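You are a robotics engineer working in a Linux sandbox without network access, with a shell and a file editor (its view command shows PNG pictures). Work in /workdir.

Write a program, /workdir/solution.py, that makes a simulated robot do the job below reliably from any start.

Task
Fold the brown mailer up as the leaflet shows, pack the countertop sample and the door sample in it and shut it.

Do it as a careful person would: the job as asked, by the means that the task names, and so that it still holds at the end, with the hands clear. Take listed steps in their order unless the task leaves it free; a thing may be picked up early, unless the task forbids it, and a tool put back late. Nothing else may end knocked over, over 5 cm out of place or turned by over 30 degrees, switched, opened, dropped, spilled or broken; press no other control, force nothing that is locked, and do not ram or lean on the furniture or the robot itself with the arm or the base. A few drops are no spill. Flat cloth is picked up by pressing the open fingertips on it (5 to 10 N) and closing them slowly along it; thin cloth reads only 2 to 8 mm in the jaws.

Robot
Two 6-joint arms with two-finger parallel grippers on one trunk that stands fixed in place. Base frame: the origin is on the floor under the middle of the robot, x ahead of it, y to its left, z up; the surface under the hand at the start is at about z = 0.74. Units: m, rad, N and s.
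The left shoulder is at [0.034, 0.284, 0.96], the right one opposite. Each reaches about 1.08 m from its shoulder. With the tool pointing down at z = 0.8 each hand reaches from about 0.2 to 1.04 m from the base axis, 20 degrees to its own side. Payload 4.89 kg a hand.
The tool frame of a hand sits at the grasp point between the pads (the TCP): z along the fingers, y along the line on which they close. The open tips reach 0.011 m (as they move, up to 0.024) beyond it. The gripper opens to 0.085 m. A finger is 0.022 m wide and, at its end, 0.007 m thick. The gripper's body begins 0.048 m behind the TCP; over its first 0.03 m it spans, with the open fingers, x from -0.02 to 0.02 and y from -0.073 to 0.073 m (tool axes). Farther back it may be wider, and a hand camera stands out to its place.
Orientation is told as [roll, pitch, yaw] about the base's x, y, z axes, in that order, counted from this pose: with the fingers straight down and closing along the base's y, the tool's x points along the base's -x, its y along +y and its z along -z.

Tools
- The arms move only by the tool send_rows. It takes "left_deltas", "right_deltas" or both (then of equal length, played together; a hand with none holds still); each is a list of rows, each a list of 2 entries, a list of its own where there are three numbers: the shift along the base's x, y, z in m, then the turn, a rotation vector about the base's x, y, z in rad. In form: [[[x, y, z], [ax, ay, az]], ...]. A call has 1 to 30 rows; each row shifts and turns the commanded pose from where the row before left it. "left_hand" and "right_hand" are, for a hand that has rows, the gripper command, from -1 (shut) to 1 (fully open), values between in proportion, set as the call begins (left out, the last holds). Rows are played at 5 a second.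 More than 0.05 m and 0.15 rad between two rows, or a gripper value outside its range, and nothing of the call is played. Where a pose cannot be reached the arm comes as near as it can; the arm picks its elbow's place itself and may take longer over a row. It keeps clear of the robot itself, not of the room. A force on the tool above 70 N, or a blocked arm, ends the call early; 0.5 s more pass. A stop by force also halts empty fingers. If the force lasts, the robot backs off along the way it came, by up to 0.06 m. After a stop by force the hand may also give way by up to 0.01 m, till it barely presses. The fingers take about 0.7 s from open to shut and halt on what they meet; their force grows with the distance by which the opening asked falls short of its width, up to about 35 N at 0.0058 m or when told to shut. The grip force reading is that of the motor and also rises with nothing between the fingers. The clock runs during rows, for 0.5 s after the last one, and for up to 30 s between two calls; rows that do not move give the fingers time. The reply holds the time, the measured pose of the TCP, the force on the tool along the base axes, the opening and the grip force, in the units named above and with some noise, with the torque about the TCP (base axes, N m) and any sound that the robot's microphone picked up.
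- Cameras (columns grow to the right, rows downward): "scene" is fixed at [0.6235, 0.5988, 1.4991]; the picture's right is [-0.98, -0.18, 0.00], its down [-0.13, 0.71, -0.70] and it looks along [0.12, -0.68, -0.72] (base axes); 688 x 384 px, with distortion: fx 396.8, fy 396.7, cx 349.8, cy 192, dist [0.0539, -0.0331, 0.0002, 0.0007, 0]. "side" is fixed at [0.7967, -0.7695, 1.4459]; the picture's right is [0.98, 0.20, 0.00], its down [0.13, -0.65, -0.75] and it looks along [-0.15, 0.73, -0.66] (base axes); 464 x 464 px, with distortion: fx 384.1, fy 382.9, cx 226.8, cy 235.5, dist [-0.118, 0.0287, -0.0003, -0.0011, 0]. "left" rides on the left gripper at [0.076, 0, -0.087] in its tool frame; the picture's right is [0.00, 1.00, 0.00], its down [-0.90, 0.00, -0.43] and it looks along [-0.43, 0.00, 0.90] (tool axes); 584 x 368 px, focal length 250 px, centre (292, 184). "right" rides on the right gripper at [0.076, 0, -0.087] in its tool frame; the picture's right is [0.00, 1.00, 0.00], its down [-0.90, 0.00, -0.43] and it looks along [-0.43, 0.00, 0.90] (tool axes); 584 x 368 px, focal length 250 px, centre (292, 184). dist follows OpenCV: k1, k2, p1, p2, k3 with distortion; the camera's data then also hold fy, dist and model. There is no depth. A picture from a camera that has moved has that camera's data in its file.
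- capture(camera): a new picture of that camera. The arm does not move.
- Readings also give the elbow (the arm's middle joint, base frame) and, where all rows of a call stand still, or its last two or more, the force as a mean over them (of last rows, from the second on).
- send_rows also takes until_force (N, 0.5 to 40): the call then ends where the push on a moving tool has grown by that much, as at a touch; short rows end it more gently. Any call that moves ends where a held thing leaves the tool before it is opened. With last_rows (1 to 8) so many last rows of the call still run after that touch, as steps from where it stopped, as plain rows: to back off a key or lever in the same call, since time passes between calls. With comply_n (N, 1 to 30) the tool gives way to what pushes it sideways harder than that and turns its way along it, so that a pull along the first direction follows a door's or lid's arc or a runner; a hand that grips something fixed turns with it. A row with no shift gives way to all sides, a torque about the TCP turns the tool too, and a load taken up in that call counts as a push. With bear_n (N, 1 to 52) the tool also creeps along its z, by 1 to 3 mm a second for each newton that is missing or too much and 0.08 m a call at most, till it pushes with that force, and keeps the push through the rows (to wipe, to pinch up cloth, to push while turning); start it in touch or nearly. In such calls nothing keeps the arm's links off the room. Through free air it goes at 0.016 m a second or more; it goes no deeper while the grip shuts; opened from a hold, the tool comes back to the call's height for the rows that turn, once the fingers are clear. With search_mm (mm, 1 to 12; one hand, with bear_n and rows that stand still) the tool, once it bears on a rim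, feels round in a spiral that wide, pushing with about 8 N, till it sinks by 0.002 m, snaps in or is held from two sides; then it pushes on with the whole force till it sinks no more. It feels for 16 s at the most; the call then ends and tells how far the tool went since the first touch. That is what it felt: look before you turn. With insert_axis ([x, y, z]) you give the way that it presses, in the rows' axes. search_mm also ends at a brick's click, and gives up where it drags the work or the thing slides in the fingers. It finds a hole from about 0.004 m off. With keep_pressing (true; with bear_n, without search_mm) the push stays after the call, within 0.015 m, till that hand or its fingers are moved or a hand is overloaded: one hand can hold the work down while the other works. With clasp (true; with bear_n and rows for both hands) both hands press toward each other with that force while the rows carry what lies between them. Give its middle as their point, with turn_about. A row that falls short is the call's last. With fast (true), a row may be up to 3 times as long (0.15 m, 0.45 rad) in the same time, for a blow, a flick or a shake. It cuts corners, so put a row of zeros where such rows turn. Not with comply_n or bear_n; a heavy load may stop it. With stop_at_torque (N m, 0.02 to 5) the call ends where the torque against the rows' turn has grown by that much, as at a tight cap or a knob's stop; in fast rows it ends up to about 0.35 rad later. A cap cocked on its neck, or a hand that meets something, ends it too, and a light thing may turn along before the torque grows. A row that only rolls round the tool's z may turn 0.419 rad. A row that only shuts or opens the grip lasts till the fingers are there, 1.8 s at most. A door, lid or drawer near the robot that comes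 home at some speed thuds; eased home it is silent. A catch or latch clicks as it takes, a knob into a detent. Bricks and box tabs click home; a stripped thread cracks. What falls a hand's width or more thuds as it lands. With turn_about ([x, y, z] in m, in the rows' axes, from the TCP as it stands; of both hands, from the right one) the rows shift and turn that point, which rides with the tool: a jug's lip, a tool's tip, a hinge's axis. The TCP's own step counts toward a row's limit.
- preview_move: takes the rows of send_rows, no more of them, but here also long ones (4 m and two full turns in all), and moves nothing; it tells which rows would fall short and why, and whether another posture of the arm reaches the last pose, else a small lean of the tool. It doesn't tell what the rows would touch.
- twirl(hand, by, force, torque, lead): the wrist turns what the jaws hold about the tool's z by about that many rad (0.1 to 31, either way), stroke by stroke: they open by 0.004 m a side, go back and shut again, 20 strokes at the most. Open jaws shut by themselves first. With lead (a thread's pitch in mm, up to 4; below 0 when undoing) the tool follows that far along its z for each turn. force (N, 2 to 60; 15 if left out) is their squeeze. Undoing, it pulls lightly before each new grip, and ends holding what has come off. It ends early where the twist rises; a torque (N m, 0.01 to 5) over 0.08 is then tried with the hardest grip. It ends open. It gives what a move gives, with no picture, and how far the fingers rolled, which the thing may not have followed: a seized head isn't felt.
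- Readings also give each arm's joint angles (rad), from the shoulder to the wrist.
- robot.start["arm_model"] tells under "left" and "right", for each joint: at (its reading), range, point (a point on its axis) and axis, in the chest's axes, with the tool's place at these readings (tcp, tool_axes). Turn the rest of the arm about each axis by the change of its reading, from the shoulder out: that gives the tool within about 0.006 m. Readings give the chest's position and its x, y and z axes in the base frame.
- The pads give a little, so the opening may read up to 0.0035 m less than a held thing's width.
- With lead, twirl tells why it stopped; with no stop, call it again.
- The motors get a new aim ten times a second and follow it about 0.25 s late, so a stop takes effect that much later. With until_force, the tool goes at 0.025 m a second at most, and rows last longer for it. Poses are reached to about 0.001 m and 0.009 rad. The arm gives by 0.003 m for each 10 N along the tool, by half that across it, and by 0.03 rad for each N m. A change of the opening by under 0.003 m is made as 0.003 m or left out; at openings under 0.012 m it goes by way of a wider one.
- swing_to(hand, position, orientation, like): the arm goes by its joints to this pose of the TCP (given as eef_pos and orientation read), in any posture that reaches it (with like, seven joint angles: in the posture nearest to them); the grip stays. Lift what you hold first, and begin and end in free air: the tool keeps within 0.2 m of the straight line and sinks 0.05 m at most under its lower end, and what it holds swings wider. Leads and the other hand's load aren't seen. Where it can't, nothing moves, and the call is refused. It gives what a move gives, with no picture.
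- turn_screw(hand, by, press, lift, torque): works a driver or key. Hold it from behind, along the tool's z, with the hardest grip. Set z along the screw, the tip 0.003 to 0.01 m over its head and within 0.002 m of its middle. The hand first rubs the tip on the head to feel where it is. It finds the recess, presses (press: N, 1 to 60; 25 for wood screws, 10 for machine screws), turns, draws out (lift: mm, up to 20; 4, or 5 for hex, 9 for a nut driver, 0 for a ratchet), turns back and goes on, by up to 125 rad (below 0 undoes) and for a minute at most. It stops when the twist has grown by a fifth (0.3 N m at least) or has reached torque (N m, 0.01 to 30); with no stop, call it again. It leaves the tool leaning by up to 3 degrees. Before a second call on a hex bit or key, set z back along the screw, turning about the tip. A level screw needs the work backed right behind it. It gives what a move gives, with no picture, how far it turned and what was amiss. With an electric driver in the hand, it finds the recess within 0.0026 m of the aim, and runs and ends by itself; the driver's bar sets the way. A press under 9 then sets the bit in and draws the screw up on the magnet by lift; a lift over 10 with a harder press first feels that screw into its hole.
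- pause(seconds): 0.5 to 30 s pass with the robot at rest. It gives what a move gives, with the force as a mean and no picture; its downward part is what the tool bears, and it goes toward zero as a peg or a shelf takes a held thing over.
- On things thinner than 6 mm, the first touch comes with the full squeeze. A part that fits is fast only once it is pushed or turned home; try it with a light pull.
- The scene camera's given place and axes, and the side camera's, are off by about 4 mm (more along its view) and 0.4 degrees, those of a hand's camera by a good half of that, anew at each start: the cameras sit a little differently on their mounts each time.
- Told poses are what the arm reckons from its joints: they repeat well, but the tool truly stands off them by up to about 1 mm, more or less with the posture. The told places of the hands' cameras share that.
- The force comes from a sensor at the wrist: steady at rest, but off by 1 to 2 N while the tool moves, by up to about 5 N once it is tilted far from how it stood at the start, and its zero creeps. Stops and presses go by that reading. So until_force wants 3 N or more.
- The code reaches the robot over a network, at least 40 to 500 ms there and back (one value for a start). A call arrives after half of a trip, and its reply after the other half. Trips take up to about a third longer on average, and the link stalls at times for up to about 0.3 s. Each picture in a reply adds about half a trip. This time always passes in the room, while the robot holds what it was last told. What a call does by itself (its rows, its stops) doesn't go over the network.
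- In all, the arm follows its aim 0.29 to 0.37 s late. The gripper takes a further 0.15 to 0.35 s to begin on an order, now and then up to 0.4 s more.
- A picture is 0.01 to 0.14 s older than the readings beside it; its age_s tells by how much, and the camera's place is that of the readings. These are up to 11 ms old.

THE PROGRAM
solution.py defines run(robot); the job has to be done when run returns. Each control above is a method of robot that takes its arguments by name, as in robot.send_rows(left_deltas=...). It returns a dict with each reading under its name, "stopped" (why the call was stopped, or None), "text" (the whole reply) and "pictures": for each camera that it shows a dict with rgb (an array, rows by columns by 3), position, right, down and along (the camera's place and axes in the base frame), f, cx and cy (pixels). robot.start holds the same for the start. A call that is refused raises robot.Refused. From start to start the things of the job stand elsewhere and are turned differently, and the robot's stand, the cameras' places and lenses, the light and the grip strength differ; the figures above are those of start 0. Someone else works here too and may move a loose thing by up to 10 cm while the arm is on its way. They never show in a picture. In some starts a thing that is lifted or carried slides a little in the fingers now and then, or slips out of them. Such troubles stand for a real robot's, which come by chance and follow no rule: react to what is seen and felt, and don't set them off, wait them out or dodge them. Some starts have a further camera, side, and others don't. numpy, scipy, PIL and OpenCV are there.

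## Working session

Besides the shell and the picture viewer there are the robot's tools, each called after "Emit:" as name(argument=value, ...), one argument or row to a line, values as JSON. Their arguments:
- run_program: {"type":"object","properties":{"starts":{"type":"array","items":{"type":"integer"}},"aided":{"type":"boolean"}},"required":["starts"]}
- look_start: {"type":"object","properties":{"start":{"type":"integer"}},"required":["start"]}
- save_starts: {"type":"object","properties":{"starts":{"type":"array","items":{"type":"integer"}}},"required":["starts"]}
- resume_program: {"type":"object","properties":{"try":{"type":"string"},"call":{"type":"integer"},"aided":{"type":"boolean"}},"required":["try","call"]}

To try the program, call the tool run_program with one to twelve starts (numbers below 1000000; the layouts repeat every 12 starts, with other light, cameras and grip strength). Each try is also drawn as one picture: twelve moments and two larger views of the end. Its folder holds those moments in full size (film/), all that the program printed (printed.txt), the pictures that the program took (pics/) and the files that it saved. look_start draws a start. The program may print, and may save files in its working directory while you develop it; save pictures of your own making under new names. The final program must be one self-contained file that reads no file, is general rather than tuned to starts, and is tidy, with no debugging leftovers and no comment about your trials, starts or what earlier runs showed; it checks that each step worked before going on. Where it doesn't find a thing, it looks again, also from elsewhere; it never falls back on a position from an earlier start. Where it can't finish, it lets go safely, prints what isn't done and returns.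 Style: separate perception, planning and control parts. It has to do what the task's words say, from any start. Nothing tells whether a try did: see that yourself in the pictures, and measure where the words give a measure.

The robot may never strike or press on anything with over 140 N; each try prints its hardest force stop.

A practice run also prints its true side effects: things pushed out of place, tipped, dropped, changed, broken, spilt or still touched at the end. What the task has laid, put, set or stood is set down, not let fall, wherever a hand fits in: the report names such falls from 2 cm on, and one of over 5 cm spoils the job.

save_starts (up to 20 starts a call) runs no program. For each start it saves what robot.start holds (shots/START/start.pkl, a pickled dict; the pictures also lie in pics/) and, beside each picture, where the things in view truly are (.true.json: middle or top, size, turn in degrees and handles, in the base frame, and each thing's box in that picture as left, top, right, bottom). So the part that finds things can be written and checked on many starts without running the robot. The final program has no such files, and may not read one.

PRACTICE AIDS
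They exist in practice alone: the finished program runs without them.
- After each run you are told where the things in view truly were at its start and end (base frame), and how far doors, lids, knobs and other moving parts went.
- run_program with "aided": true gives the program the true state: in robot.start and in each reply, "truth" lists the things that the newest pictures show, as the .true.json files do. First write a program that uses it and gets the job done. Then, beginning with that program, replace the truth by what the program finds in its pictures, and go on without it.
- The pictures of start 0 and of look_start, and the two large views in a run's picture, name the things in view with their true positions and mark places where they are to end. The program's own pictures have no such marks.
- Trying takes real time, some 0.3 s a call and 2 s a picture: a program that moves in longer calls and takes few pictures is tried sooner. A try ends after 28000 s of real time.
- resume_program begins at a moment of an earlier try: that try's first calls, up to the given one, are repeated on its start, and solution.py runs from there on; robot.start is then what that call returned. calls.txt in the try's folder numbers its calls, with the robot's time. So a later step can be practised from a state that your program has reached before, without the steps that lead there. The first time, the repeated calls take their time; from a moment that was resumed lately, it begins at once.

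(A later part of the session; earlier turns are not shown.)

```bash
cd /workdir; cat dev/steps.py
```

```text
def drag_to(b,x,y,h='right'):
    for k in range(5):
        b.look('scene'); b.frame(); d=V(x,y,0.74)-b.o
        if np.linalg.norm(d)<0.004 or b.dry: break
        m=d*V(1.3,2,0); m*=min(1,0.08/np.linalg.norm(m)); u=-b.M.T@(m-d)*500*0
        b.to(h,b.tips(0,0,20,R0,85),b.tips(0,0,4,R0,85),op=85); b.hold(h,15)
        b.to(h,(b.p[h]+m,b.R[h]),step=0.01,bear_n=15); b.release(h)
def edge_u(b,v): return (EDGE-b.o[0])*1000/np.cos(b.yaw)+v*np.tan(b.yaw)
EDGE=0.516
def wall_at(b,fb,a,r,v,R):
    d=V(fb*np.cos(a*D),0,np.sin(a*D)); n=V(fb*np.sin(a*D),0,-np.cos(a*D))
    return b.push(V(fb*61.5,v,1.4)+r*d,n,R)
def back1(b):
    b.frame(); RH=aim(0,55); RW=aim(-88,20,-90)
    b.run({'right':[b.tips(-108,-10,60,RH,85)],'left':[b.tips(265,130,110,RW,0)]},{'right':85,'left':0})
    b.run({'right':[b.tips(-108,-10,8,RH,85)],'left':[b.tips(270,110,36,RW,0)]})
    lever=edge_u(b,-10)+117
    b.to('right',b.tips(-108,-10,2.8-lever*np.tan(19*D),RH,85),step=0.004); b.mark('seesaw','right')
    b.to('left',b.tips(265,52,36,RW,0),step=0.02); b.mark('under','left')
    b.to('right',b.tips(-108,-10,15,RH,85),step=0.005); b.mark('let go','right')
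    b.to('right',b.tips(-5,-10,30,RH,85),step=0.03); b.to('right',b.tips(-5,-10,4,RH,85),step=0.008); b.hold('right'); b.mark('hold','right')
    b.to('left',*[wall_at(b,1,a,208,52,RW) for a in np.linspace(20,125,18)]); b.mark('back1','left',Bw=120)
    b.to('left',*[wall_at(b,1,a,208,52,RW) for a in np.linspace(125,45,10)]); b.rel('left',(0,130,40)); b.mark('back done','left',Bw=56)
    b.release('right'); b.rel('right',(0,0,30))
def front1(b):
    b.frame(); RW=aim(-25,55)
    b.run({'left':[b.tips(100,260,220,aim(-90,60,-90),0),b.tips(-100,160,160,aim(-25,70),0),b.tips(-160,70,40,RW,0)],'right':[b.tips(15,-35,30,R0,85)]*3})
    b.to('right',b.tips(15,-35,4,R0,85),step=0.01); b.hold('right'); b.mark('hold2','right')
    b.to('left',b.tips(-150,55,-28,RW,0),b.tips(-128,50,-28,RW,0),step=0.02); b.mark('below','left')
    b.to('left',*[wall_at(b,-1,a,48,50,RW) for a in np.linspace(0,95,6)]); b.mark("front1",'left',Fw=105)
    b.to('left',*[wall_at(b,-1,a,48,50,RW) for a in np.linspace(90,30,3)]); b.rel("left",(-20,10,50)); b.mark('front done','left',Fw=50)
    b.release('right'); b.rel('right',(0,0,70))
def crease(b,fb,Rf,a0,v,N=33):
    nm='Bw' if fb>0 else 'Fw'
    b.to('left',*[wall_at(b,fb,a,50,v,Rf(a)) for a in np.linspace(a0,130,11)]); b.mark(nm+' 130','left',**{nm:130})
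    p,R=wall_at(b,fb,130,54,v,Rf(130))
    b.to('left',(p,R),(p+b.M@V(-fb*0.012,0,-0.045),R),step=0.003,until_force=N); b.sync(['left']); b.mark(nm+' creased','left',**{nm:155})
    b.to('left',(p,R),step=0.01); b.sync(['left'])
    b.to('left',*[wall_at(b,fb,a,50,v,Rf(a)) for a in np.linspace(130,70,7)]); b.mark(nm+' back','left',**{nm:88})
def walls2(b):
    b.frame(); RH=rx(12*D)@rz(90*D)@R0
    b.to('right',b.tips(10,-195,90,RH,70),op=70); b.to('right',b.tips(10,-195,4,RH,70),step=0.025); b.hold('right'); b.mark('hold3','right')
    Rb=lambda a:aim(-135,np.interp(a,[70,130],[24,65]),-90)
    p,R=wall_at(b,1,45,50,55,Rb(45))
    b.to('left',b.tips(-60,220,130,aim(-70,60,-70),0),b.tips(100,215,90,aim(-110,45,-90),0),(p+b.M@V(0.02,0.12,0.015),R),(p,R)); b.mark('behind','left')
    crease(b,1,Rb,45,55)
    b.rel('left',(15,130,20))
    Rf=lambda a:aim(-25,np.interp(a,[60,130],[45,60]))
    p,R=wall_at(b,-1,35,54,30,Rf(35))
    b.to('left',b.tips(100,215,110,aim(-110,55,-90),0),b.tips(-80,200,120,aim(-50,60,-40),0),(p+b.M@V(-0.03,0.02,0.04),R),(p+b.M@V(-0.015,0,0),R),(p,R)); b.mark('before','left')
    crease(b,-1,Rf,35,30)
    b.rel('left',(-20,20,60)); b.release('right'); b.rel('right',(0,0,110))
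def hands(sg): return ('left','right') if sg>0 else ('right','left')
def inside_hold(b,sg):
    """holder stands on the base, away from side sg, its knuckles stopping both walls"""
    w,h=hands(sg); b.frame(); RH=aim(sg*90,75,0)
    RH=rx(sg*15*D)@rz(sg*90*D)@R0
    b.to(h,b.tips(-12,-sg*70,130,RH,50),op=50); b.to(h,b.tips(-1,-sg*55,60,RH,50),b.tips(-1,-sg*40,4,RH,50),step=0.02); b.hold(h); b.mark('inside',h)
def ear(b,sg,fb,top=160,al=83):
    """fb=+1 back, -1 front"""
    w,h=hands(sg); nm='%s%se'%('L' if sg>0 else 'R','B' if fb>0 else 'F')
    up=V(fb*np.cos(al*D),0,np.sin(al*D)); m=V(-fb*np.sin(al*D),0,np.cos(al*D)); o=V(0,sg,0)
    def at(a,s=40,hh=24):
        d=np.cos(a*D)*o+np.sin(a*D)*m; n=np.sin(a*D)*o-np.cos(a*D)*m
        az=-sg*(90+fb*np.interp(a,[0,60,130],[15,0,-15]))
        return b.push(V(fb*61.5,sg*94,1.4)+hh*up+s*d,n,aim(az,45,-sg*90))
    p,R=at(-25,42)
    b.to(w,(p+b.M@V(0,sg*0.05,0.03),R),(p,R),op=0); b.mark(nm+' start',w)
    for a0,a1 in((-25,45),(45,100),(100,top)):
        b.to(w,*[at(a) for a in np.linspace(a0,a1,7)]); b.mark(nm+' %d'%a1,w,**{nm:a1,'Bw' if fb>0 else 'Fw':al})
    b.to(w,*[at(a) for a in np.linspace(top,65,6)]); b.rel(w,(0,sg*45,25)); b.mark(nm+' done',w,**{nm:85})
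def lift_side(b,sg):
    w,h=hands(sg); S='L' if sg>0 else 'R'; R=aim(-sg*40,35,-sg*90)
    def at(a,r=50): return b.push(V(-52,sg*(98+r*np.cos(a*D)),1.4+r*np.sin(a*D)),V(0,sg*np.sin(a*D),-np.cos(a*D)),R)
    p,_=at(-25,55)
    b.to(w,(p+b.M@V(-0.045,sg*0.02,0.09),R),(p+b.M@V(-0.045,sg*0.02,0),R)); b.to(w,(p,R),step=0.02); b.mark('under side',w)
    for a0,a1 in((-25,30),(30,60),(60,90)):
        b.to(w,*[at(a) for a in np.linspace(a0,a1,6)]); b.mark('side %d'%a1,w,**{S+'ow':a1})
    b.to(w,*[at(a) for a in np.linspace(90,25,6)]); b.rel(w,(-35,sg*15,0)); b.mark('side up',w,**{S+'ow':44})
def roll_side(b,sg):
    w,h=hands(sg); S='L' if sg>0 else 'R'; op=46
    def Rw(el): return aim(-sg*90,el,-sg*90)
    def upper(P,el,op=op,th=3.5):
        """the upper finger's tip at P"""
        R=Rw(el); y=R[:,1]*(1 if R[1,1]*sg<0 else -1)
        return b.pose(V(*P)-y*(op/2+th),R,(0,0,tipz(op/1000)))
    def lift(a): return upper((-6,sg*(98+112*np.cos(a*D)+4*np.sin(a*D)),1.4+112*np.sin(a*D)-4*np.cos(a*D)),np.interp(a,[36,90],[35,15]))
    p,R=lift(36)
    b.to(w,(p+b.M@V(-0.095,0,0.01),R),op=op); b.to(w,(p,R)); b.mark('roll start',w)
    b.to(w,*[lift(a) for a in np.linspace(36,90,7)]); b.mark('roll 0',w,**{S+'ow':90})
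    def fold(v,z): return upper((-6,sg*v,z),max(15,np.arcsin(min(1,(101.5-v)/49.5))/D))
    for g,pts in((45,[(93,111),(85,108),(77,102),(70,96)]),(90,[(63,88),(58,80),(55,68)]),(130,[(54,58),(53,48),(53,36)])):
        b.to(w,*[fold(*p) for p in pts],ast=0.09); b.mark('roll %d'%g,w,**{S+'wt':min(g,90),S+'iw':max(g-90,0)})
    b.to(w,b.pose((-6,sg*79,26),Rw(90),(0,0,22)),step=0.01); b.mark('down',w,**{S+'wt':72,S+'iw':72})
    b.to(w,b.pose((-6,sg*87,22),Rw(90),(0,0,22)),op=26,step=0.004); b.mark('half',w)
    b.to(w,b.pose((-6,sg*94,20),Rw(90),(0,0,24)),op=0,step=0.002); b.still(w,3); b.mark('squeeze',w,**{S+'wt':90,S+'iw':90})
    if not b.dry: print(b.last['text'])
    b.still(w,4,grip=gcmd(35)); b.rel(w,(0,0,90)); b.mark('rolled',w)
def cage(b,x,y,yaw):
    b.look('scene'); b.frame(); o0=b.o.copy(); y0=b.yaw; S={'left':1,'right':-1}
    def at(h,u,v,z): return b.pose((u,S[h]*v,z),rz(-S[h]*90*D)@R0)
    b.run({h:[at(h,137,160,120),at(h,137,141,12)] for h in H},{h:0 for h in H}); b.mark('cage over')
    zt={}
    for h in H:
        b.to(h,at(h,137,141,-4),step=0.002,until_force=4); b.sync([h]); b.mark('touch',h); zt[h]=b.L(b.p[h])[2]-24.2
        if b.dry: zt[h]=0
        b.to(h,at(h,137,141,zt[h]+1.2)); b.mark('up',h)
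    b.run({h:[at(h,133.5,130,zt[h]+1.2)] for h in H},step=0.004); b.mark('caged','left','right')
    P={h:[] for h in H}; c0=b.W(65,0,0); c1=V(x,y,0.74)+rz(yaw*D)@V(0.065,0,0)
    for t in np.linspace(0,1,12)[1:]:
        b.yaw=y0+(yaw*D-y0)*t; b.M=rz(b.yaw); b.o=c0+(c1-c0)*t-b.M@V(0.065,0,0)
        for h in H: P[h].append(at(h,133.5,130,zt[h]+1.2))
    b.run(P,step=0.015); b.mark('moved','left','right')
    b.run({h:[at(h,136,138,4),at(h,136,150,120)] for h in H}); b.look('scene')
def walls2(b):
    b.frame(); RH=rx(12*D)@rz(90*D)@R0
    b.to('right',b.tips(20,-195,90,RH,70),op=70); b.to('right',b.tips(20,-195,4,RH,70),step=0.025); b.hold('right'); b.mark('hold3','right')
    Rb=lambda a:aim(-135,np.interp(a,[70,130],[24,65]),-90)
    p,R=wall_at(b,1,45,50,55,Rb(45))
    b.to('left',b.tips(-60,220,130,aim(-70,60,-70),0),b.tips(100,215,90,aim(-110,45,-90),0),(p+b.M@V(0.02,0.12,0.015),R),(p,R)); b.mark('behind','left')
    crease(b,1,Rb,45,55,153)
    b.rel('left',(15,130,20)); b.frame()
    Rf=lambda a:aim(-25,np.interp(a,[60,130],[45,60]))
    p,R=wall_at(b,-1,35,54,30,Rf(35))
    b.to('left',b.tips(100,215,110,aim(-110,55,-90),0),b.tips(-80,200,120,aim(-50,60,-40),0),(p+b.M@V(-0.03,0.02,0.04),R),(p+b.M@V(-0.015,0,0),R),(p,R)); b.mark('before','left')
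    crease(b,-1,Rf,35,30,155)
    b.rel('left',(-20,20,60)); b.release('right'); b.rel('right',(0,0,110))
def crease(b,fb,Rf,a0,v,top):
    nm='Bw' if fb>0 else 'Fw'
    b.to('left',*[wall_at(b,fb,a,54,v,Rf(a)) for a in np.linspace(a0,138,6)]); b.mark(nm+' 130','left',**{nm:130})
    n=b.M@V(-fb*np.sin(30*D),0,-np.cos(30*D))
    for N in (30,34):
        b.still('left',8,bear_n=N,insert_axis=n.tolist()); b.sync(['left']); b.mark(nm+' creased %d'%N,'left',**{nm:155})
    b.to('left',wall_at(b,fb,125,52,v,Rf(130)),step=0.015); b.sync(['left'])
    b.to('left',*[wall_at(b,fb,a,50,v,Rf(a)) for a in np.linspace(120,70,4)]); b.mark(nm+' back','left',**{nm:88})
def inside_hold(b,sg):
    w,h=hands(sg); b.frame()
    RH=ry(-5*D)@rx(sg*15*D)@rz(sg*90*D)@R0
    b.to(h,b.tips(-14,-sg*70,130,RH,0),op=0); b.to(h,b.tips(-7,-sg*55,60,RH,0),b.tips(-2,-sg*40,4,RH,0),step=0.02); b.hold(h); b.mark('inside',h)
def ear(b,sg,fb,top=175,al=84):
    w,h=hands(sg); nm='%s%se'%('L' if sg>0 else 'R','B' if fb>0 else 'F')
    up=V(fb*np.cos(al*D),0,np.sin(al*D)); m=V(-fb*np.sin(al*D),0,np.cos(al*D)); o=V(0,sg,0)
    def at(a,s=40,hh=24):
        d=np.cos(a*D)*o+np.sin(a*D)*m; n=np.sin(a*D)*o-np.cos(a*D)*m
        az=-sg*(90+fb*np.interp(a,[0,60,130],[15,0,-15]))
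        return b.push(V(fb*61.5,sg*94,1.4)+hh*up+s*d,n,aim(az,45,-sg*90))
    p,R=at(-45,42)
    b.to(w,(p+b.M@V(0,sg*0.03,0.06),R),(p,R),op=0); b.mark(nm+' start',w)
    for a0,a1 in((-45,45),(45,100),(100,150),(150,top)):
        b.to(w,*[at(a) for a in np.linspace(a0,a1,6)]); b.mark(nm+' %d'%a1,w,**{nm:a1,'Bw' if fb>0 else 'Fw':al})
    b.to(w,*[at(a) for a in np.linspace(top,75,6)]); b.rel(w,(0,sg*45,25)); b.mark(nm+' done',w,**{nm:85})
def nudge(b,sg,fb,a=90):
    w,h=hands(sg); R=aim(-sg*(90+fb*20),45,-sg*90); nm='Bw' if fb>0 else 'Fw'
    p,_=wall_at(b,fb,58,48,sg*80,R)
    b.to(w,(p+b.M@V(0,sg*0.085,0.02),R),(p,R),wall_at(b,fb,75,48,sg*80,R)); b.to(w,wall_at(b,fb,a,48,sg*80,R),step=0.006); b.mark('nudge '+nm,w,**{nm:88})
    b.to(w,wall_at(b,fb,70,48,sg*80,R),(p+b.M@V(0,sg*0.085,0.02),R)); b.mark('nudged',w)
def lift_side(b,sg):
    w,h=hands(sg); S='L' if sg>0 else 'R'; R=aim(-sg*75,22,-sg*90)
    def at(a,r=117,u=-52): return b.push(V(u,sg*(98+r*np.cos(a*D)),1.4+r*np.sin(a*D)),V(0,sg*np.sin(a*D),-np.cos(a*D)),R)
    p,_=at(-10)
    b.to(w,(p+b.M@V(-0.035,0,0.09),R),(p+b.M@V(-0.035,0,0),R)); b.to(w,(p,R),step=0.02); b.mark('under side',w)
    for a0,a1 in((0,30),(30,60),(60,88)):
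        b.to(w,*[at(a,u=np.interp(a,[10,60],[-52,-44])) for a in np.linspace(a0,a1,4)]); b.mark('side %d'%a1,w,**{S+'ow':a1})
    b.to(w,*[at(a,u=-44) for a in np.linspace(80,30,4)]); b.mark('side up',w,**{S+'ow':44})
def nudge_back(b,a=92):
    R=aim(-125,30,-90); f=lambda a:wall_at(b,1,a,130,105,R); p,_=f(58)
    b.to('left',(p+b.M@V(-0.06,0.085,0.0),R),(p+b.M@V(0,0.07,0),R),(p,R)); b.mark('behind','left')
    b.to('left',f(70),f(82)); b.to('left',f(a),step=0.008); b.mark('nudge Bw','left',Bw=88)
    p,_=f(80); b.to('left',(p,R),(p+b.M@V(0,0.075,0),R)); b.mark('nudged','left')
def nudge_front(b,a=89):
    R=aim(-60,45,-90); f=lambda a:wall_at(b,-1,a,54,45,R); p,_=f(58)
    b.to('left',b.tips(-20,200,110,aim(-85,45,-90),0),(p+b.M@V(-0.02,0.06,0.04),R),(p,R)); b.mark('before','left')
    b.to('left',f(78)); b.to('left',f(a),step=0.004); b.mark('nudge Fw','left',Fw=88)
    p,_=f(70); b.to('left',(p,R),(p+b.M@V(-0.01,0.12,0.03),R)); b.mark('nudged','left')
def side_home(b,sg,op=0): return b.tips(-15,sg*190,110,aim(-sg*90,50,-sg*90),op)
def inside_hold(b,sg):
    w,h=hands(sg); b.frame(); RH=ry(-10*D)@R0
    b.run({w:[side_home(b,sg)],h:[b.tips(-20,-sg*120,130,RH,34)]},{w:0,h:34})
    b.to(h,b.tips(-12,-sg*33,100,RH,34),b.tips(0,-sg*33,40,RH,34)); b.to(h,b.tips(5,-sg*33,4,RH,34),step=0.015); b.hold(h); b.mark('inside',h)
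def leave(b,sg):
    w,h=hands(sg); b.release(h); b.rel(h,(-15,0,75)); b.rel(h,(0,-sg*110,20)); b.mark('left',h)
def side(b,sg):
    w,h=hands(sg); S='L' if sg>0 else 'R'; op=46
    def upper(P,R):
        y=R[:,1]*(1 if R[1,1]*sg<0 else -1)
        return b.pose(V(*P)-y*(op/2+3.5),R,(0,0,tipz(op/1000)))
    def lift(a):
        R=aim(-sg*np.interp(a,[35,80],[72,90]),np.interp(a,[60,90],[22,15]),-sg*90); r=np.interp(a,[0,90],[117,112])
        return upper((np.interp(a,[35,85],[edge_u(b,sg*225)-22,-6]),sg*(98+r*np.cos(a*D)+4*np.sin(a*D)),1.4+r*np.sin(a*D)-4*np.cos(a*D)),R)
    p,R=lift(-10)
    b.to(w,(p+b.M@V(-0.035,0,0.12),R),op=op); b.to(w,(p+b.M@V(-0.035,0,0),R)); b.to(w,(p,R),step=0.02); b.mark('under side',w)
    b.to(w,*[lift(a) for a in np.linspace(0,88,9)]); b.mark('roll 0',w,**{S+'ow':90})
    def Rw(el): return aim(-sg*90,el,-sg*90)
    def fold(v,z): return upper((-6,sg*v,z),Rw(max(15,np.arcsin(min(1,(102-v)/49.5))/D)))
    for g,pts in((45,[(93,111),(85,108),(77,102),(70,96)]),(70,[(65,88),(62,78)])):
        b.to(w,*[fold(*p) for p in pts],ast=0.09); b.mark('roll %d'%g,w,**{S+'wt':min(g,90),S+'iw':max(g-90,0)})
    leave(b,sg)
    for g,pts in((90,[(59,68)]),(105,[(57,60)]),(120,[(55,50)]),(130,[(53,36)])):
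        b.to(w,*[fold(*p) for p in pts],ast=0.09,step=0.008); b.mark('roll %d'%g,w,**{S+'wt':min(g,90),S+'iw':max(g-90,0)})
    b.to(w,b.pose((-6,sg*79,26),Rw(90),(0,0,22)),step=0.01); b.mark('down',w,**{S+'wt':72,S+'iw':72})
    b.to(w,b.pose((-6,sg*87,22),Rw(90),(0,0,22)),op=26,step=0.004); b.mark('half',w)
    b.to(w,b.pose((-6,sg*94,20),Rw(90),(0,0,24)),op=0,step=0.002)
    if not b.dry: print(b.last['text'])
    b.still(w,3); b.mark('squeeze',w,**{S+'wt':90,S+'iw':90})
    b.to(w,(b.p[w],b.R[w]),(b.p[w],b.R[w]),(b.p[w],b.R[w]),op=35); b.rel(w,(0,0,90)); b.mark('rolled',w)
def snd(b):
    if not b.dry: print('   ',[l for l in b.last['text'].split('\n') if l.startswith('heard')])
def side(b,sg):
    w,h=hands(sg); S='L' if sg>0 else 'R'; op=46
    def upper(P,R):
        y=R[:,1]*(1 if R[1,1]*sg<0 else -1)
        return b.pose(V(*P)-y*(op/2+3.5),R,(0,0,tipz(op/1000)))
    def lift(a):
        R=aim(-sg*np.interp(a,[35,80],[72,90]),np.interp(a,[60,90],[22,15]),-sg*90); r=np.interp(a,[0,90],[117,112])
        return upper((np.interp(a,[35,85],[edge_u(b,sg*225)-22,-3]),sg*(98+r*np.cos(a*D)+4*np.sin(a*D)),1.4+r*np.sin(a*D)-4*np.cos(a*D)),R)
    p,R=lift(-10)
    b.to(w,(p+b.M@V(-0.035,0,0.12),R),op=op); b.to(w,(p+b.M@V(-0.035,0,0),R)); b.to(w,(p,R),step=0.02); b.mark('under side',w)
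    b.to(w,*[lift(a) for a in np.linspace(0,88,9)]); b.mark('roll 0',w,**{S+'ow':90})
    def Rw(el): return aim(-sg*90,el,-sg*90)
    def fold(v,z): return upper((-3,sg*v,z),Rw(max(15,np.arcsin(min(1,(102-v)/49.5))/D)))
    for g,pts in((45,[(93,111),(85,108),(77,102),(70,96)]),(70,[(65,89),(61,81)])):
        b.to(w,*[fold(*p) for p in pts],ast=0.09); b.mark('roll %d'%g,w,**{S+'wt':min(g,90),S+'iw':max(g-90,0)})
    leave(b,sg)
    b.to(w,*[fold(*p) for p in ((58,70),(56,60),(54,50),(53,36))],ast=0.09,step=0.008); b.mark('roll 130',w,**{S+'wt':90,S+'iw':40})
    b.to(w,b.pose((-3,sg*79,24),Rw(90),(0,0,22)),step=0.01); b.mark('down',w,**{S+'wt':72,S+'iw':72})
    b.to(w,b.pose((0,sg*82,7),Rw(90),(0,0,23)),op=36,step=0.004); b.mark('deep',w)
    b.to(w,b.pose((0,sg*88,7),Rw(90),(0,0,23)),op=24,step=0.002); b.mark('half',w)
    b.to(w,b.pose((0,sg*94,7),Rw(90),(0,0,24)),op=0,step=0.002); b.mark('squeeze',w,**{S+'wt':90,S+'iw':90})
    b.still(w,10,bear_n=30); b.sync([w]); b.mark('pressed',w); snd(b)
    b.to(w,*[(b.p[w],b.R[w])]*3,op=28); b.sync([w]); b.rel(w,(0,0,90)); b.mark('rolled',w)
def slide_in(b,du=55):
    R=aim(90,90,90); w='right'
    b.run({w:[b.pose((0,-94,90),R)],'left':[b.pose((-10,200,150),R0)]},{w:30,'left':30})
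    b.to(w,b.pose((0,-94,12),R)); b.to(w,*[(b.p[w],b.R[w])]*3,op=0); b.rel(w,(du,0,1),step=0.015); b.to(w,*[(b.p[w],b.R[w])]*3,op=30); b.rel(w,(0,0,100))
    if b.dry: b.r.o=b.r.o+b.M@V(du/1000,0,0); b.note(b.r.reply())
    b.look('scene'); b.frame(); b.mark('slid',w)
def pack(b,name,v,push=0):
    w='right'; T=ry(-12*D)@R0
    t=b.things.get(name,{'centre':[0.886,-0.089,0.749],'yaw':101}); a=((t['yaw']+90-20)%180-90+20)*D; c=V(*t['centre'][:2],0.74); R=rz(a)@T
    at=lambda z:(c+V(0,0,z)-R@V(0,0,0.021),R)
    via=b.pose((-10,-235,125),T); b.to(w,via,b.pose((90,-240,125),R),at(0.12),op=75); b.to(w,at(0.007),step=0.03); b.to(w,*[at(0.007)]*3,op=0); b.op[w]=50; b.mark('gripped',w)
    if b.dry: b.r.op[w]=0.05
    put=lambda z:b.pose((3,v,z),T,(0,0,21))
    b.to(w,at(0.115),step=0.03); b.to(w,b.pose((90,-240,125),R),via,put(115)); b.to(w,put(20),step=0.025); b.to(w,put(6),step=0.003,until_force=4); b.sync([w]); b.mark('set',w)
    b.to(w,*[(b.p[w],b.R[w])]*3,op=57); b.rel(w,(0,0,40),step=0.02); b.mark('let go',w)
    if push:
        b.to(w,b.pose((-3,v-42,45),T),op=0); b.to(w,b.pose((-3,v-42,10),T),step=0.02); b.to(w,b.pose((-3,v-34+push,10),T),step=0.008); b.mark('pushed',w); b.rel(w,(0,-8,0))
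    b.rel(w,(-10,0,80)); b.look('scene'); b.frame()
    if not b.dry: print(name,b.L(b.things[name]['centre']).round(1),b.things[name]['yaw'])
def lidf(lam): return V(62,0,66.9),ry(-lam*D)
def wings(b,top=93,tilt=48):
    def at(sg,a,lam,back=0):
        o,Q=lidf(lam); Z=rz(sg*a*D); R=Q@Z@rx(-sg*10*D)@rz(-sg*90*D)@R0
        return b.pose(o+Q@(V(0,sg*86.5,70)+Z@V(0,sg*36,0))-R[:,2]*back,R)
    both=lambda L:{h:[at(sg,*x) for x in L] for h,sg in(('left',1),('right',-1))}
    b.run({h:[(p+V(-0.06,0,0.0),R) for p,R in v] for h,v in both([(0,0,70)]).items()},{h:40 for h in H})
    b.run(both([(0,0,60),(0,0,0)]),step=0.025); b.mark('on wings',*H)
    b.run(both([(0,0,0)]*3),{h:0 for h in H}); b.mark('gripped',*H)
    b.run(both([(a,0,0) for a in np.linspace(0,top,13)[1:]])); b.mark('folded',*H,Llidwg=top,Rlidwg=top)
    b.run(both([(top,l,0) for l in np.linspace(0,tilt,9)[1:]])); b.mark('tilted',*H,lid=tilt)
    b.run(both([(top-3,tilt,0)]*3),{h:14 for h in H}); b.mark('opened',*H,Llidwg=89,Rlidwg=89)
    b.run(both([(top-3,tilt,50)]),step=0.02); b.mark('drawn',*H,lid=40)
    b.run({h:[(b.p[h]+b.M@V(0,sg*0.09,0.01),b.R[h])] for h,sg in(('left',1),('right',-1))}); b.mark('apart',*H)
FORMED=dict(Bw=90,Fw=90,LBe=90,RBe=90,LFe=90,RFe=90,Low=90,Lwt=90,Liw=90,Row=90,Rwt=90,Riw=90)
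def wings(b,top=92,tilt=64):
    def at(sg,a,lam,back=0):
        o,Q=lidf(lam); Z=rz(sg*a*D); R=Q@Z@rx(-sg*10*D)@rz(-sg*90*D)@R0
        return b.pose(o+Q@(V(0,sg*86.5,78)+Z@V(0,sg*20,0))-R[:,2]*back,R)
    both=lambda L:{h:[at(sg,*x) for x in L] for h,sg in(('left',1),('right',-1))}
    b.run({h:[(p+V(-0.06,0,0.0),R) for p,R in v] for h,v in both([(0,0,70)]).items()},{h:40 for h in H})
    b.run(both([(0,0,60),(0,0,0)]),step=0.025); b.mark('on wings')
    b.run(both([(0,0,0)]*3),{h:0 for h in H}); b.mark('gripped')
    b.run(both([(a,0,0) for a in np.linspace(0,top,13)[1:]])); b.mark('folded',*H,Llidwg=top,Rlidwg=top)
    b.run(both([(top,l,0) for l in np.linspace(0,tilt,11)[1:]])); b.mark('tilted',*H,lid=tilt)
    b.run(both([(90,tilt,0)]*3),{h:18 for h in H}); b.mark('opened',*H,Llidwg=89,Rlidwg=89,lid=55)
    b.run(both([(90,tilt,45)]),step=0.02); b.mark('drawn',*H)
    b.run({h:[(b.p[h]+b.M@V(0,sg*0.09,0.01),b.R[h])] for h,sg in(('left',1),('right',-1))}); b.mark('apart','left')
def flapf(lam,phi):
    o,Q=lidf(lam); return o+Q@V(0,0,118),ry(-(lam+phi)*D)
def flap(b,sg=1,lam=55,psi=-12,top=90):
    w,h=hands(sg)
    def at(phi,back=0):
        o,Q=flapf(lam,phi); z=V(0,-sg*np.cos(psi*D),-np.sin(psi*D)); y=V(-sg,0,0); R=Q@np.c_[np.cross(y,z),y,z]
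        return b.pose(o+Q@V(0,sg*58,41)-R[:,2]*back,R)
    p,R=at(0,60)
    b.run({w:[b.tips(-60,sg*170,150,aim(-sg*60,45,-sg*30),60),b.tips(-60,sg*170,160,aim(-sg*110,40,-sg*60),60),b.tips(-60,sg*140,160,aim(-sg*115,0,-sg*110),60),(p,R)],h:[b.tips(-60,-sg*200,160,aim(sg*45,60,0),0)]*4},{w:60,h:0}); b.mark('beside',w)
    b.to(w,at(0),step=0.02); b.to(w,*[at(0)]*3,op=0); b.mark('on flap',w,lid=lam)
    for a0,a1 in((0,30),(30,60),(60,top)):
        b.to(w,*[at(a) for a in np.linspace(a0,a1,5)[1:]]); b.mark('flap %d'%a1,w,tuckflap=a1)
    b.to(w,*[at(a) for a in np.linspace(top,48,5)[1:]]); b.mark('eased',w,tuckflap=48)
    b.to(w,*[at(48)]*3,op=25); b.to(w,at(48,60),step=0.02); b.mark('flap done',w)
def fence(b,v=30):
    R=aim(-115,40,-90); f=lambda d:b.push(V(61.5+d,v,25),V(1,0,0),R); p,_=f(25)
    b.to('left',b.tips(-20,220,170,aim(-100,50,-90),0),b.tips(100,200,90,R,0),(p+b.M@V(0.01,0.09,0.02),R),(p,R),op=0); b.to('left',f(1),step=0.01); b.mark('fence','left')
def vblock(b,lam,phi,v=20,a=45,s=36,op=None):
    o,Q=lidf(lam); A=o+Q@V(1.4,v,118-a); o,Q=flapf(lam,phi); B=o+Q@V(1.4,v,s)
    op=np.linalg.norm(A-B); y=unit(A-B); z=V(y[2],0,-y[0])
    return b.pose((A+B)/2,np.c_[np.cross(y,z),y,z],(0,0,tipz(op/1000))),op
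def tuck(b):
    w='right'; (p,R),op=vblock(b,55,48)
    b.to(w,(p-R[:,2]*0.05,R),op=op+4); b.to(w,(p,R),step=0.015); b.mark('vblock',w)
    for lam,phi in((55,62),(55,76),(55,90),(56,104),(62,106),(67,106)):
        P,op=vblock(b,lam,phi); b.to(w,P,op=op,step=0.004,ast=0.04); b.mark('v %d %d'%(lam,phi),w,lid=lam,tuckflap=phi)
    b.to(w,*[P]*3,op=op+16); b.mark('opened',w); b.rel(w,(-5,0,50)); b.mark('up',w)
def shut(b):
    w='right'; R=aim(0,80,0); f=lambda lam:b.push(lidf(lam)[0]+lidf(lam)[1]@V(0,0,100),lidf(lam)[1]@V(1,0,0),R)
    b.to(w,f(45),op=0); b.to(w,*[f(l) for l in (60,70,78)],step=0.006); b.mark('78',w,lid=78,tuckflap=95)
    b.to(w,f(85),step=0.004); b.mark('85',w); snd(b); b.to(w,f(90),step=0.003); b.mark('90',w,lid=90,tuckflap=90); snd(b)
    b.still(w,8,bear_n=12,insert_axis=[0,0,-1]); b.mark('pressed',w); snd(b); b.release(w,40); b.mark('released',w)
    b.rel('left',(30,60,40)); b.still(w,20); b.mark('end',w)
def flap(b,top=82,v=-20):
    w='right'
    def at(phi,back=0):
        o,Q=flapf(0,phi); R=Q@rz(90*D)@R0
        return b.pose(o+Q@V(0,v,16+back),R)
    p,R=at(0,65)
    b.run({w:[(p+V(-0.08,0,0),R),(p,R)],'left':[b.tips(-10,220,200,rz(-45*D)@R0,40)]*2},{w:40,'left':40})
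    b.to(w,at(0),step=0.025); b.to(w,*[at(0)]*3,op=0); b.mark('on flap',w)
    b.to(w,*[at(a) for a in np.linspace(0,top,12)[1:]]); b.mark('flap',w,tuckflap=top)
    b.to(w,*[at(a) for a in np.linspace(top,45,6)[1:]]); b.mark('eased',w,tuckflap=46)
    b.to(w,*[at(45)]*3,op=25); b.to(w,at(45,60),step=0.02); b.mark('flap done',w)
def wing_pose(b,sg,a,lam,back=0):
    o,Q=lidf(lam); Z=rz(sg*a*D); R=Q@Z@rx(-sg*26*D)@rz(-sg*90*D)@R0
    return b.pose(o+Q@(V(0,sg*86.5,70)+Z@V(0,sg*33,0))-R[:,2]*back,R)
def wings(b,top=92,tilt=45):
    both=lambda L:{h:[wing_pose(b,sg,*x) for x in L] for h,sg in(('left',1),('right',-1))}
    b.run({h:[(p+V(-0.09,0,0.02),R) for p,R in v] for h,v in both([(0,0,60)]).items()},{h:40 for h in H})
    b.run(both([(0,0,55),(0,0,0)]),step=0.025); b.mark('on wings')
    b.run(both([(0,0,0)]*3),{h:0 for h in H}); b.mark('gripped','left')
    b.run(both([(a,0,0) for a in np.linspace(0,top,13)[1:]])); b.mark('folded','left',Llidwg=top,Rlidwg=top)
    b.run(both([(top,l,0) for l in np.linspace(0,tilt,8)[1:]])); b.mark('tilted',*H,lid=tilt)
def let_wing(b,sg,tilt=45):
    w,h=hands(sg)
    b.to(w,*[wing_pose(b,sg,90,tilt)]*3,op=18); b.to(w,wing_pose(b,sg,90,tilt,50),step=0.02); b.mark('drawn',w)
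    b.rel(w,(0,sg*100,10)); b.mark('apart',w)
def vblock(b,lam,phi,v=-25,a=50,s=38):
    o,Q=lidf(lam); A=o+Q@V(1.4,v,118-a); o,Q=flapf(lam,phi); B=o+Q@V(1.4,v,s)
    op=np.linalg.norm(A-B); y=unit(B-A); z=V(-y[2],0,y[0])
    return b.pose((A+B)/2,np.c_[np.cross(y,z),y,z],(0,0,tipz(op/1000))),op
def tuck(b,tilt=45):
    w='right'; let_wing(b,-1); (p,R),op=vblock(b,tilt,50)
    b.to(w,b.tips(-50,-170,200,aim(30,70,-40),op),(p-R[:,2]*0.04,R),op=op); b.to(w,(p,R),step=0.015); b.mark('vblock',w)
    let_wing(b,1); fence(b,-5)
    for lam,phi in((47,62),(49,76),(51,90),(54,104),(61,106),(67,106)):
        P,op=vblock(b,lam,phi); b.to(w,P,op=op,step=0.004,ast=0.04); b.mark('v %d %d'%(lam,phi),w,lid=lam,tuckflap=phi)
    b.to(w,*[P]*3,op=op+16); b.mark('opened',w); b.rel(w,(-5,0,50)); b.mark('up',w)
```

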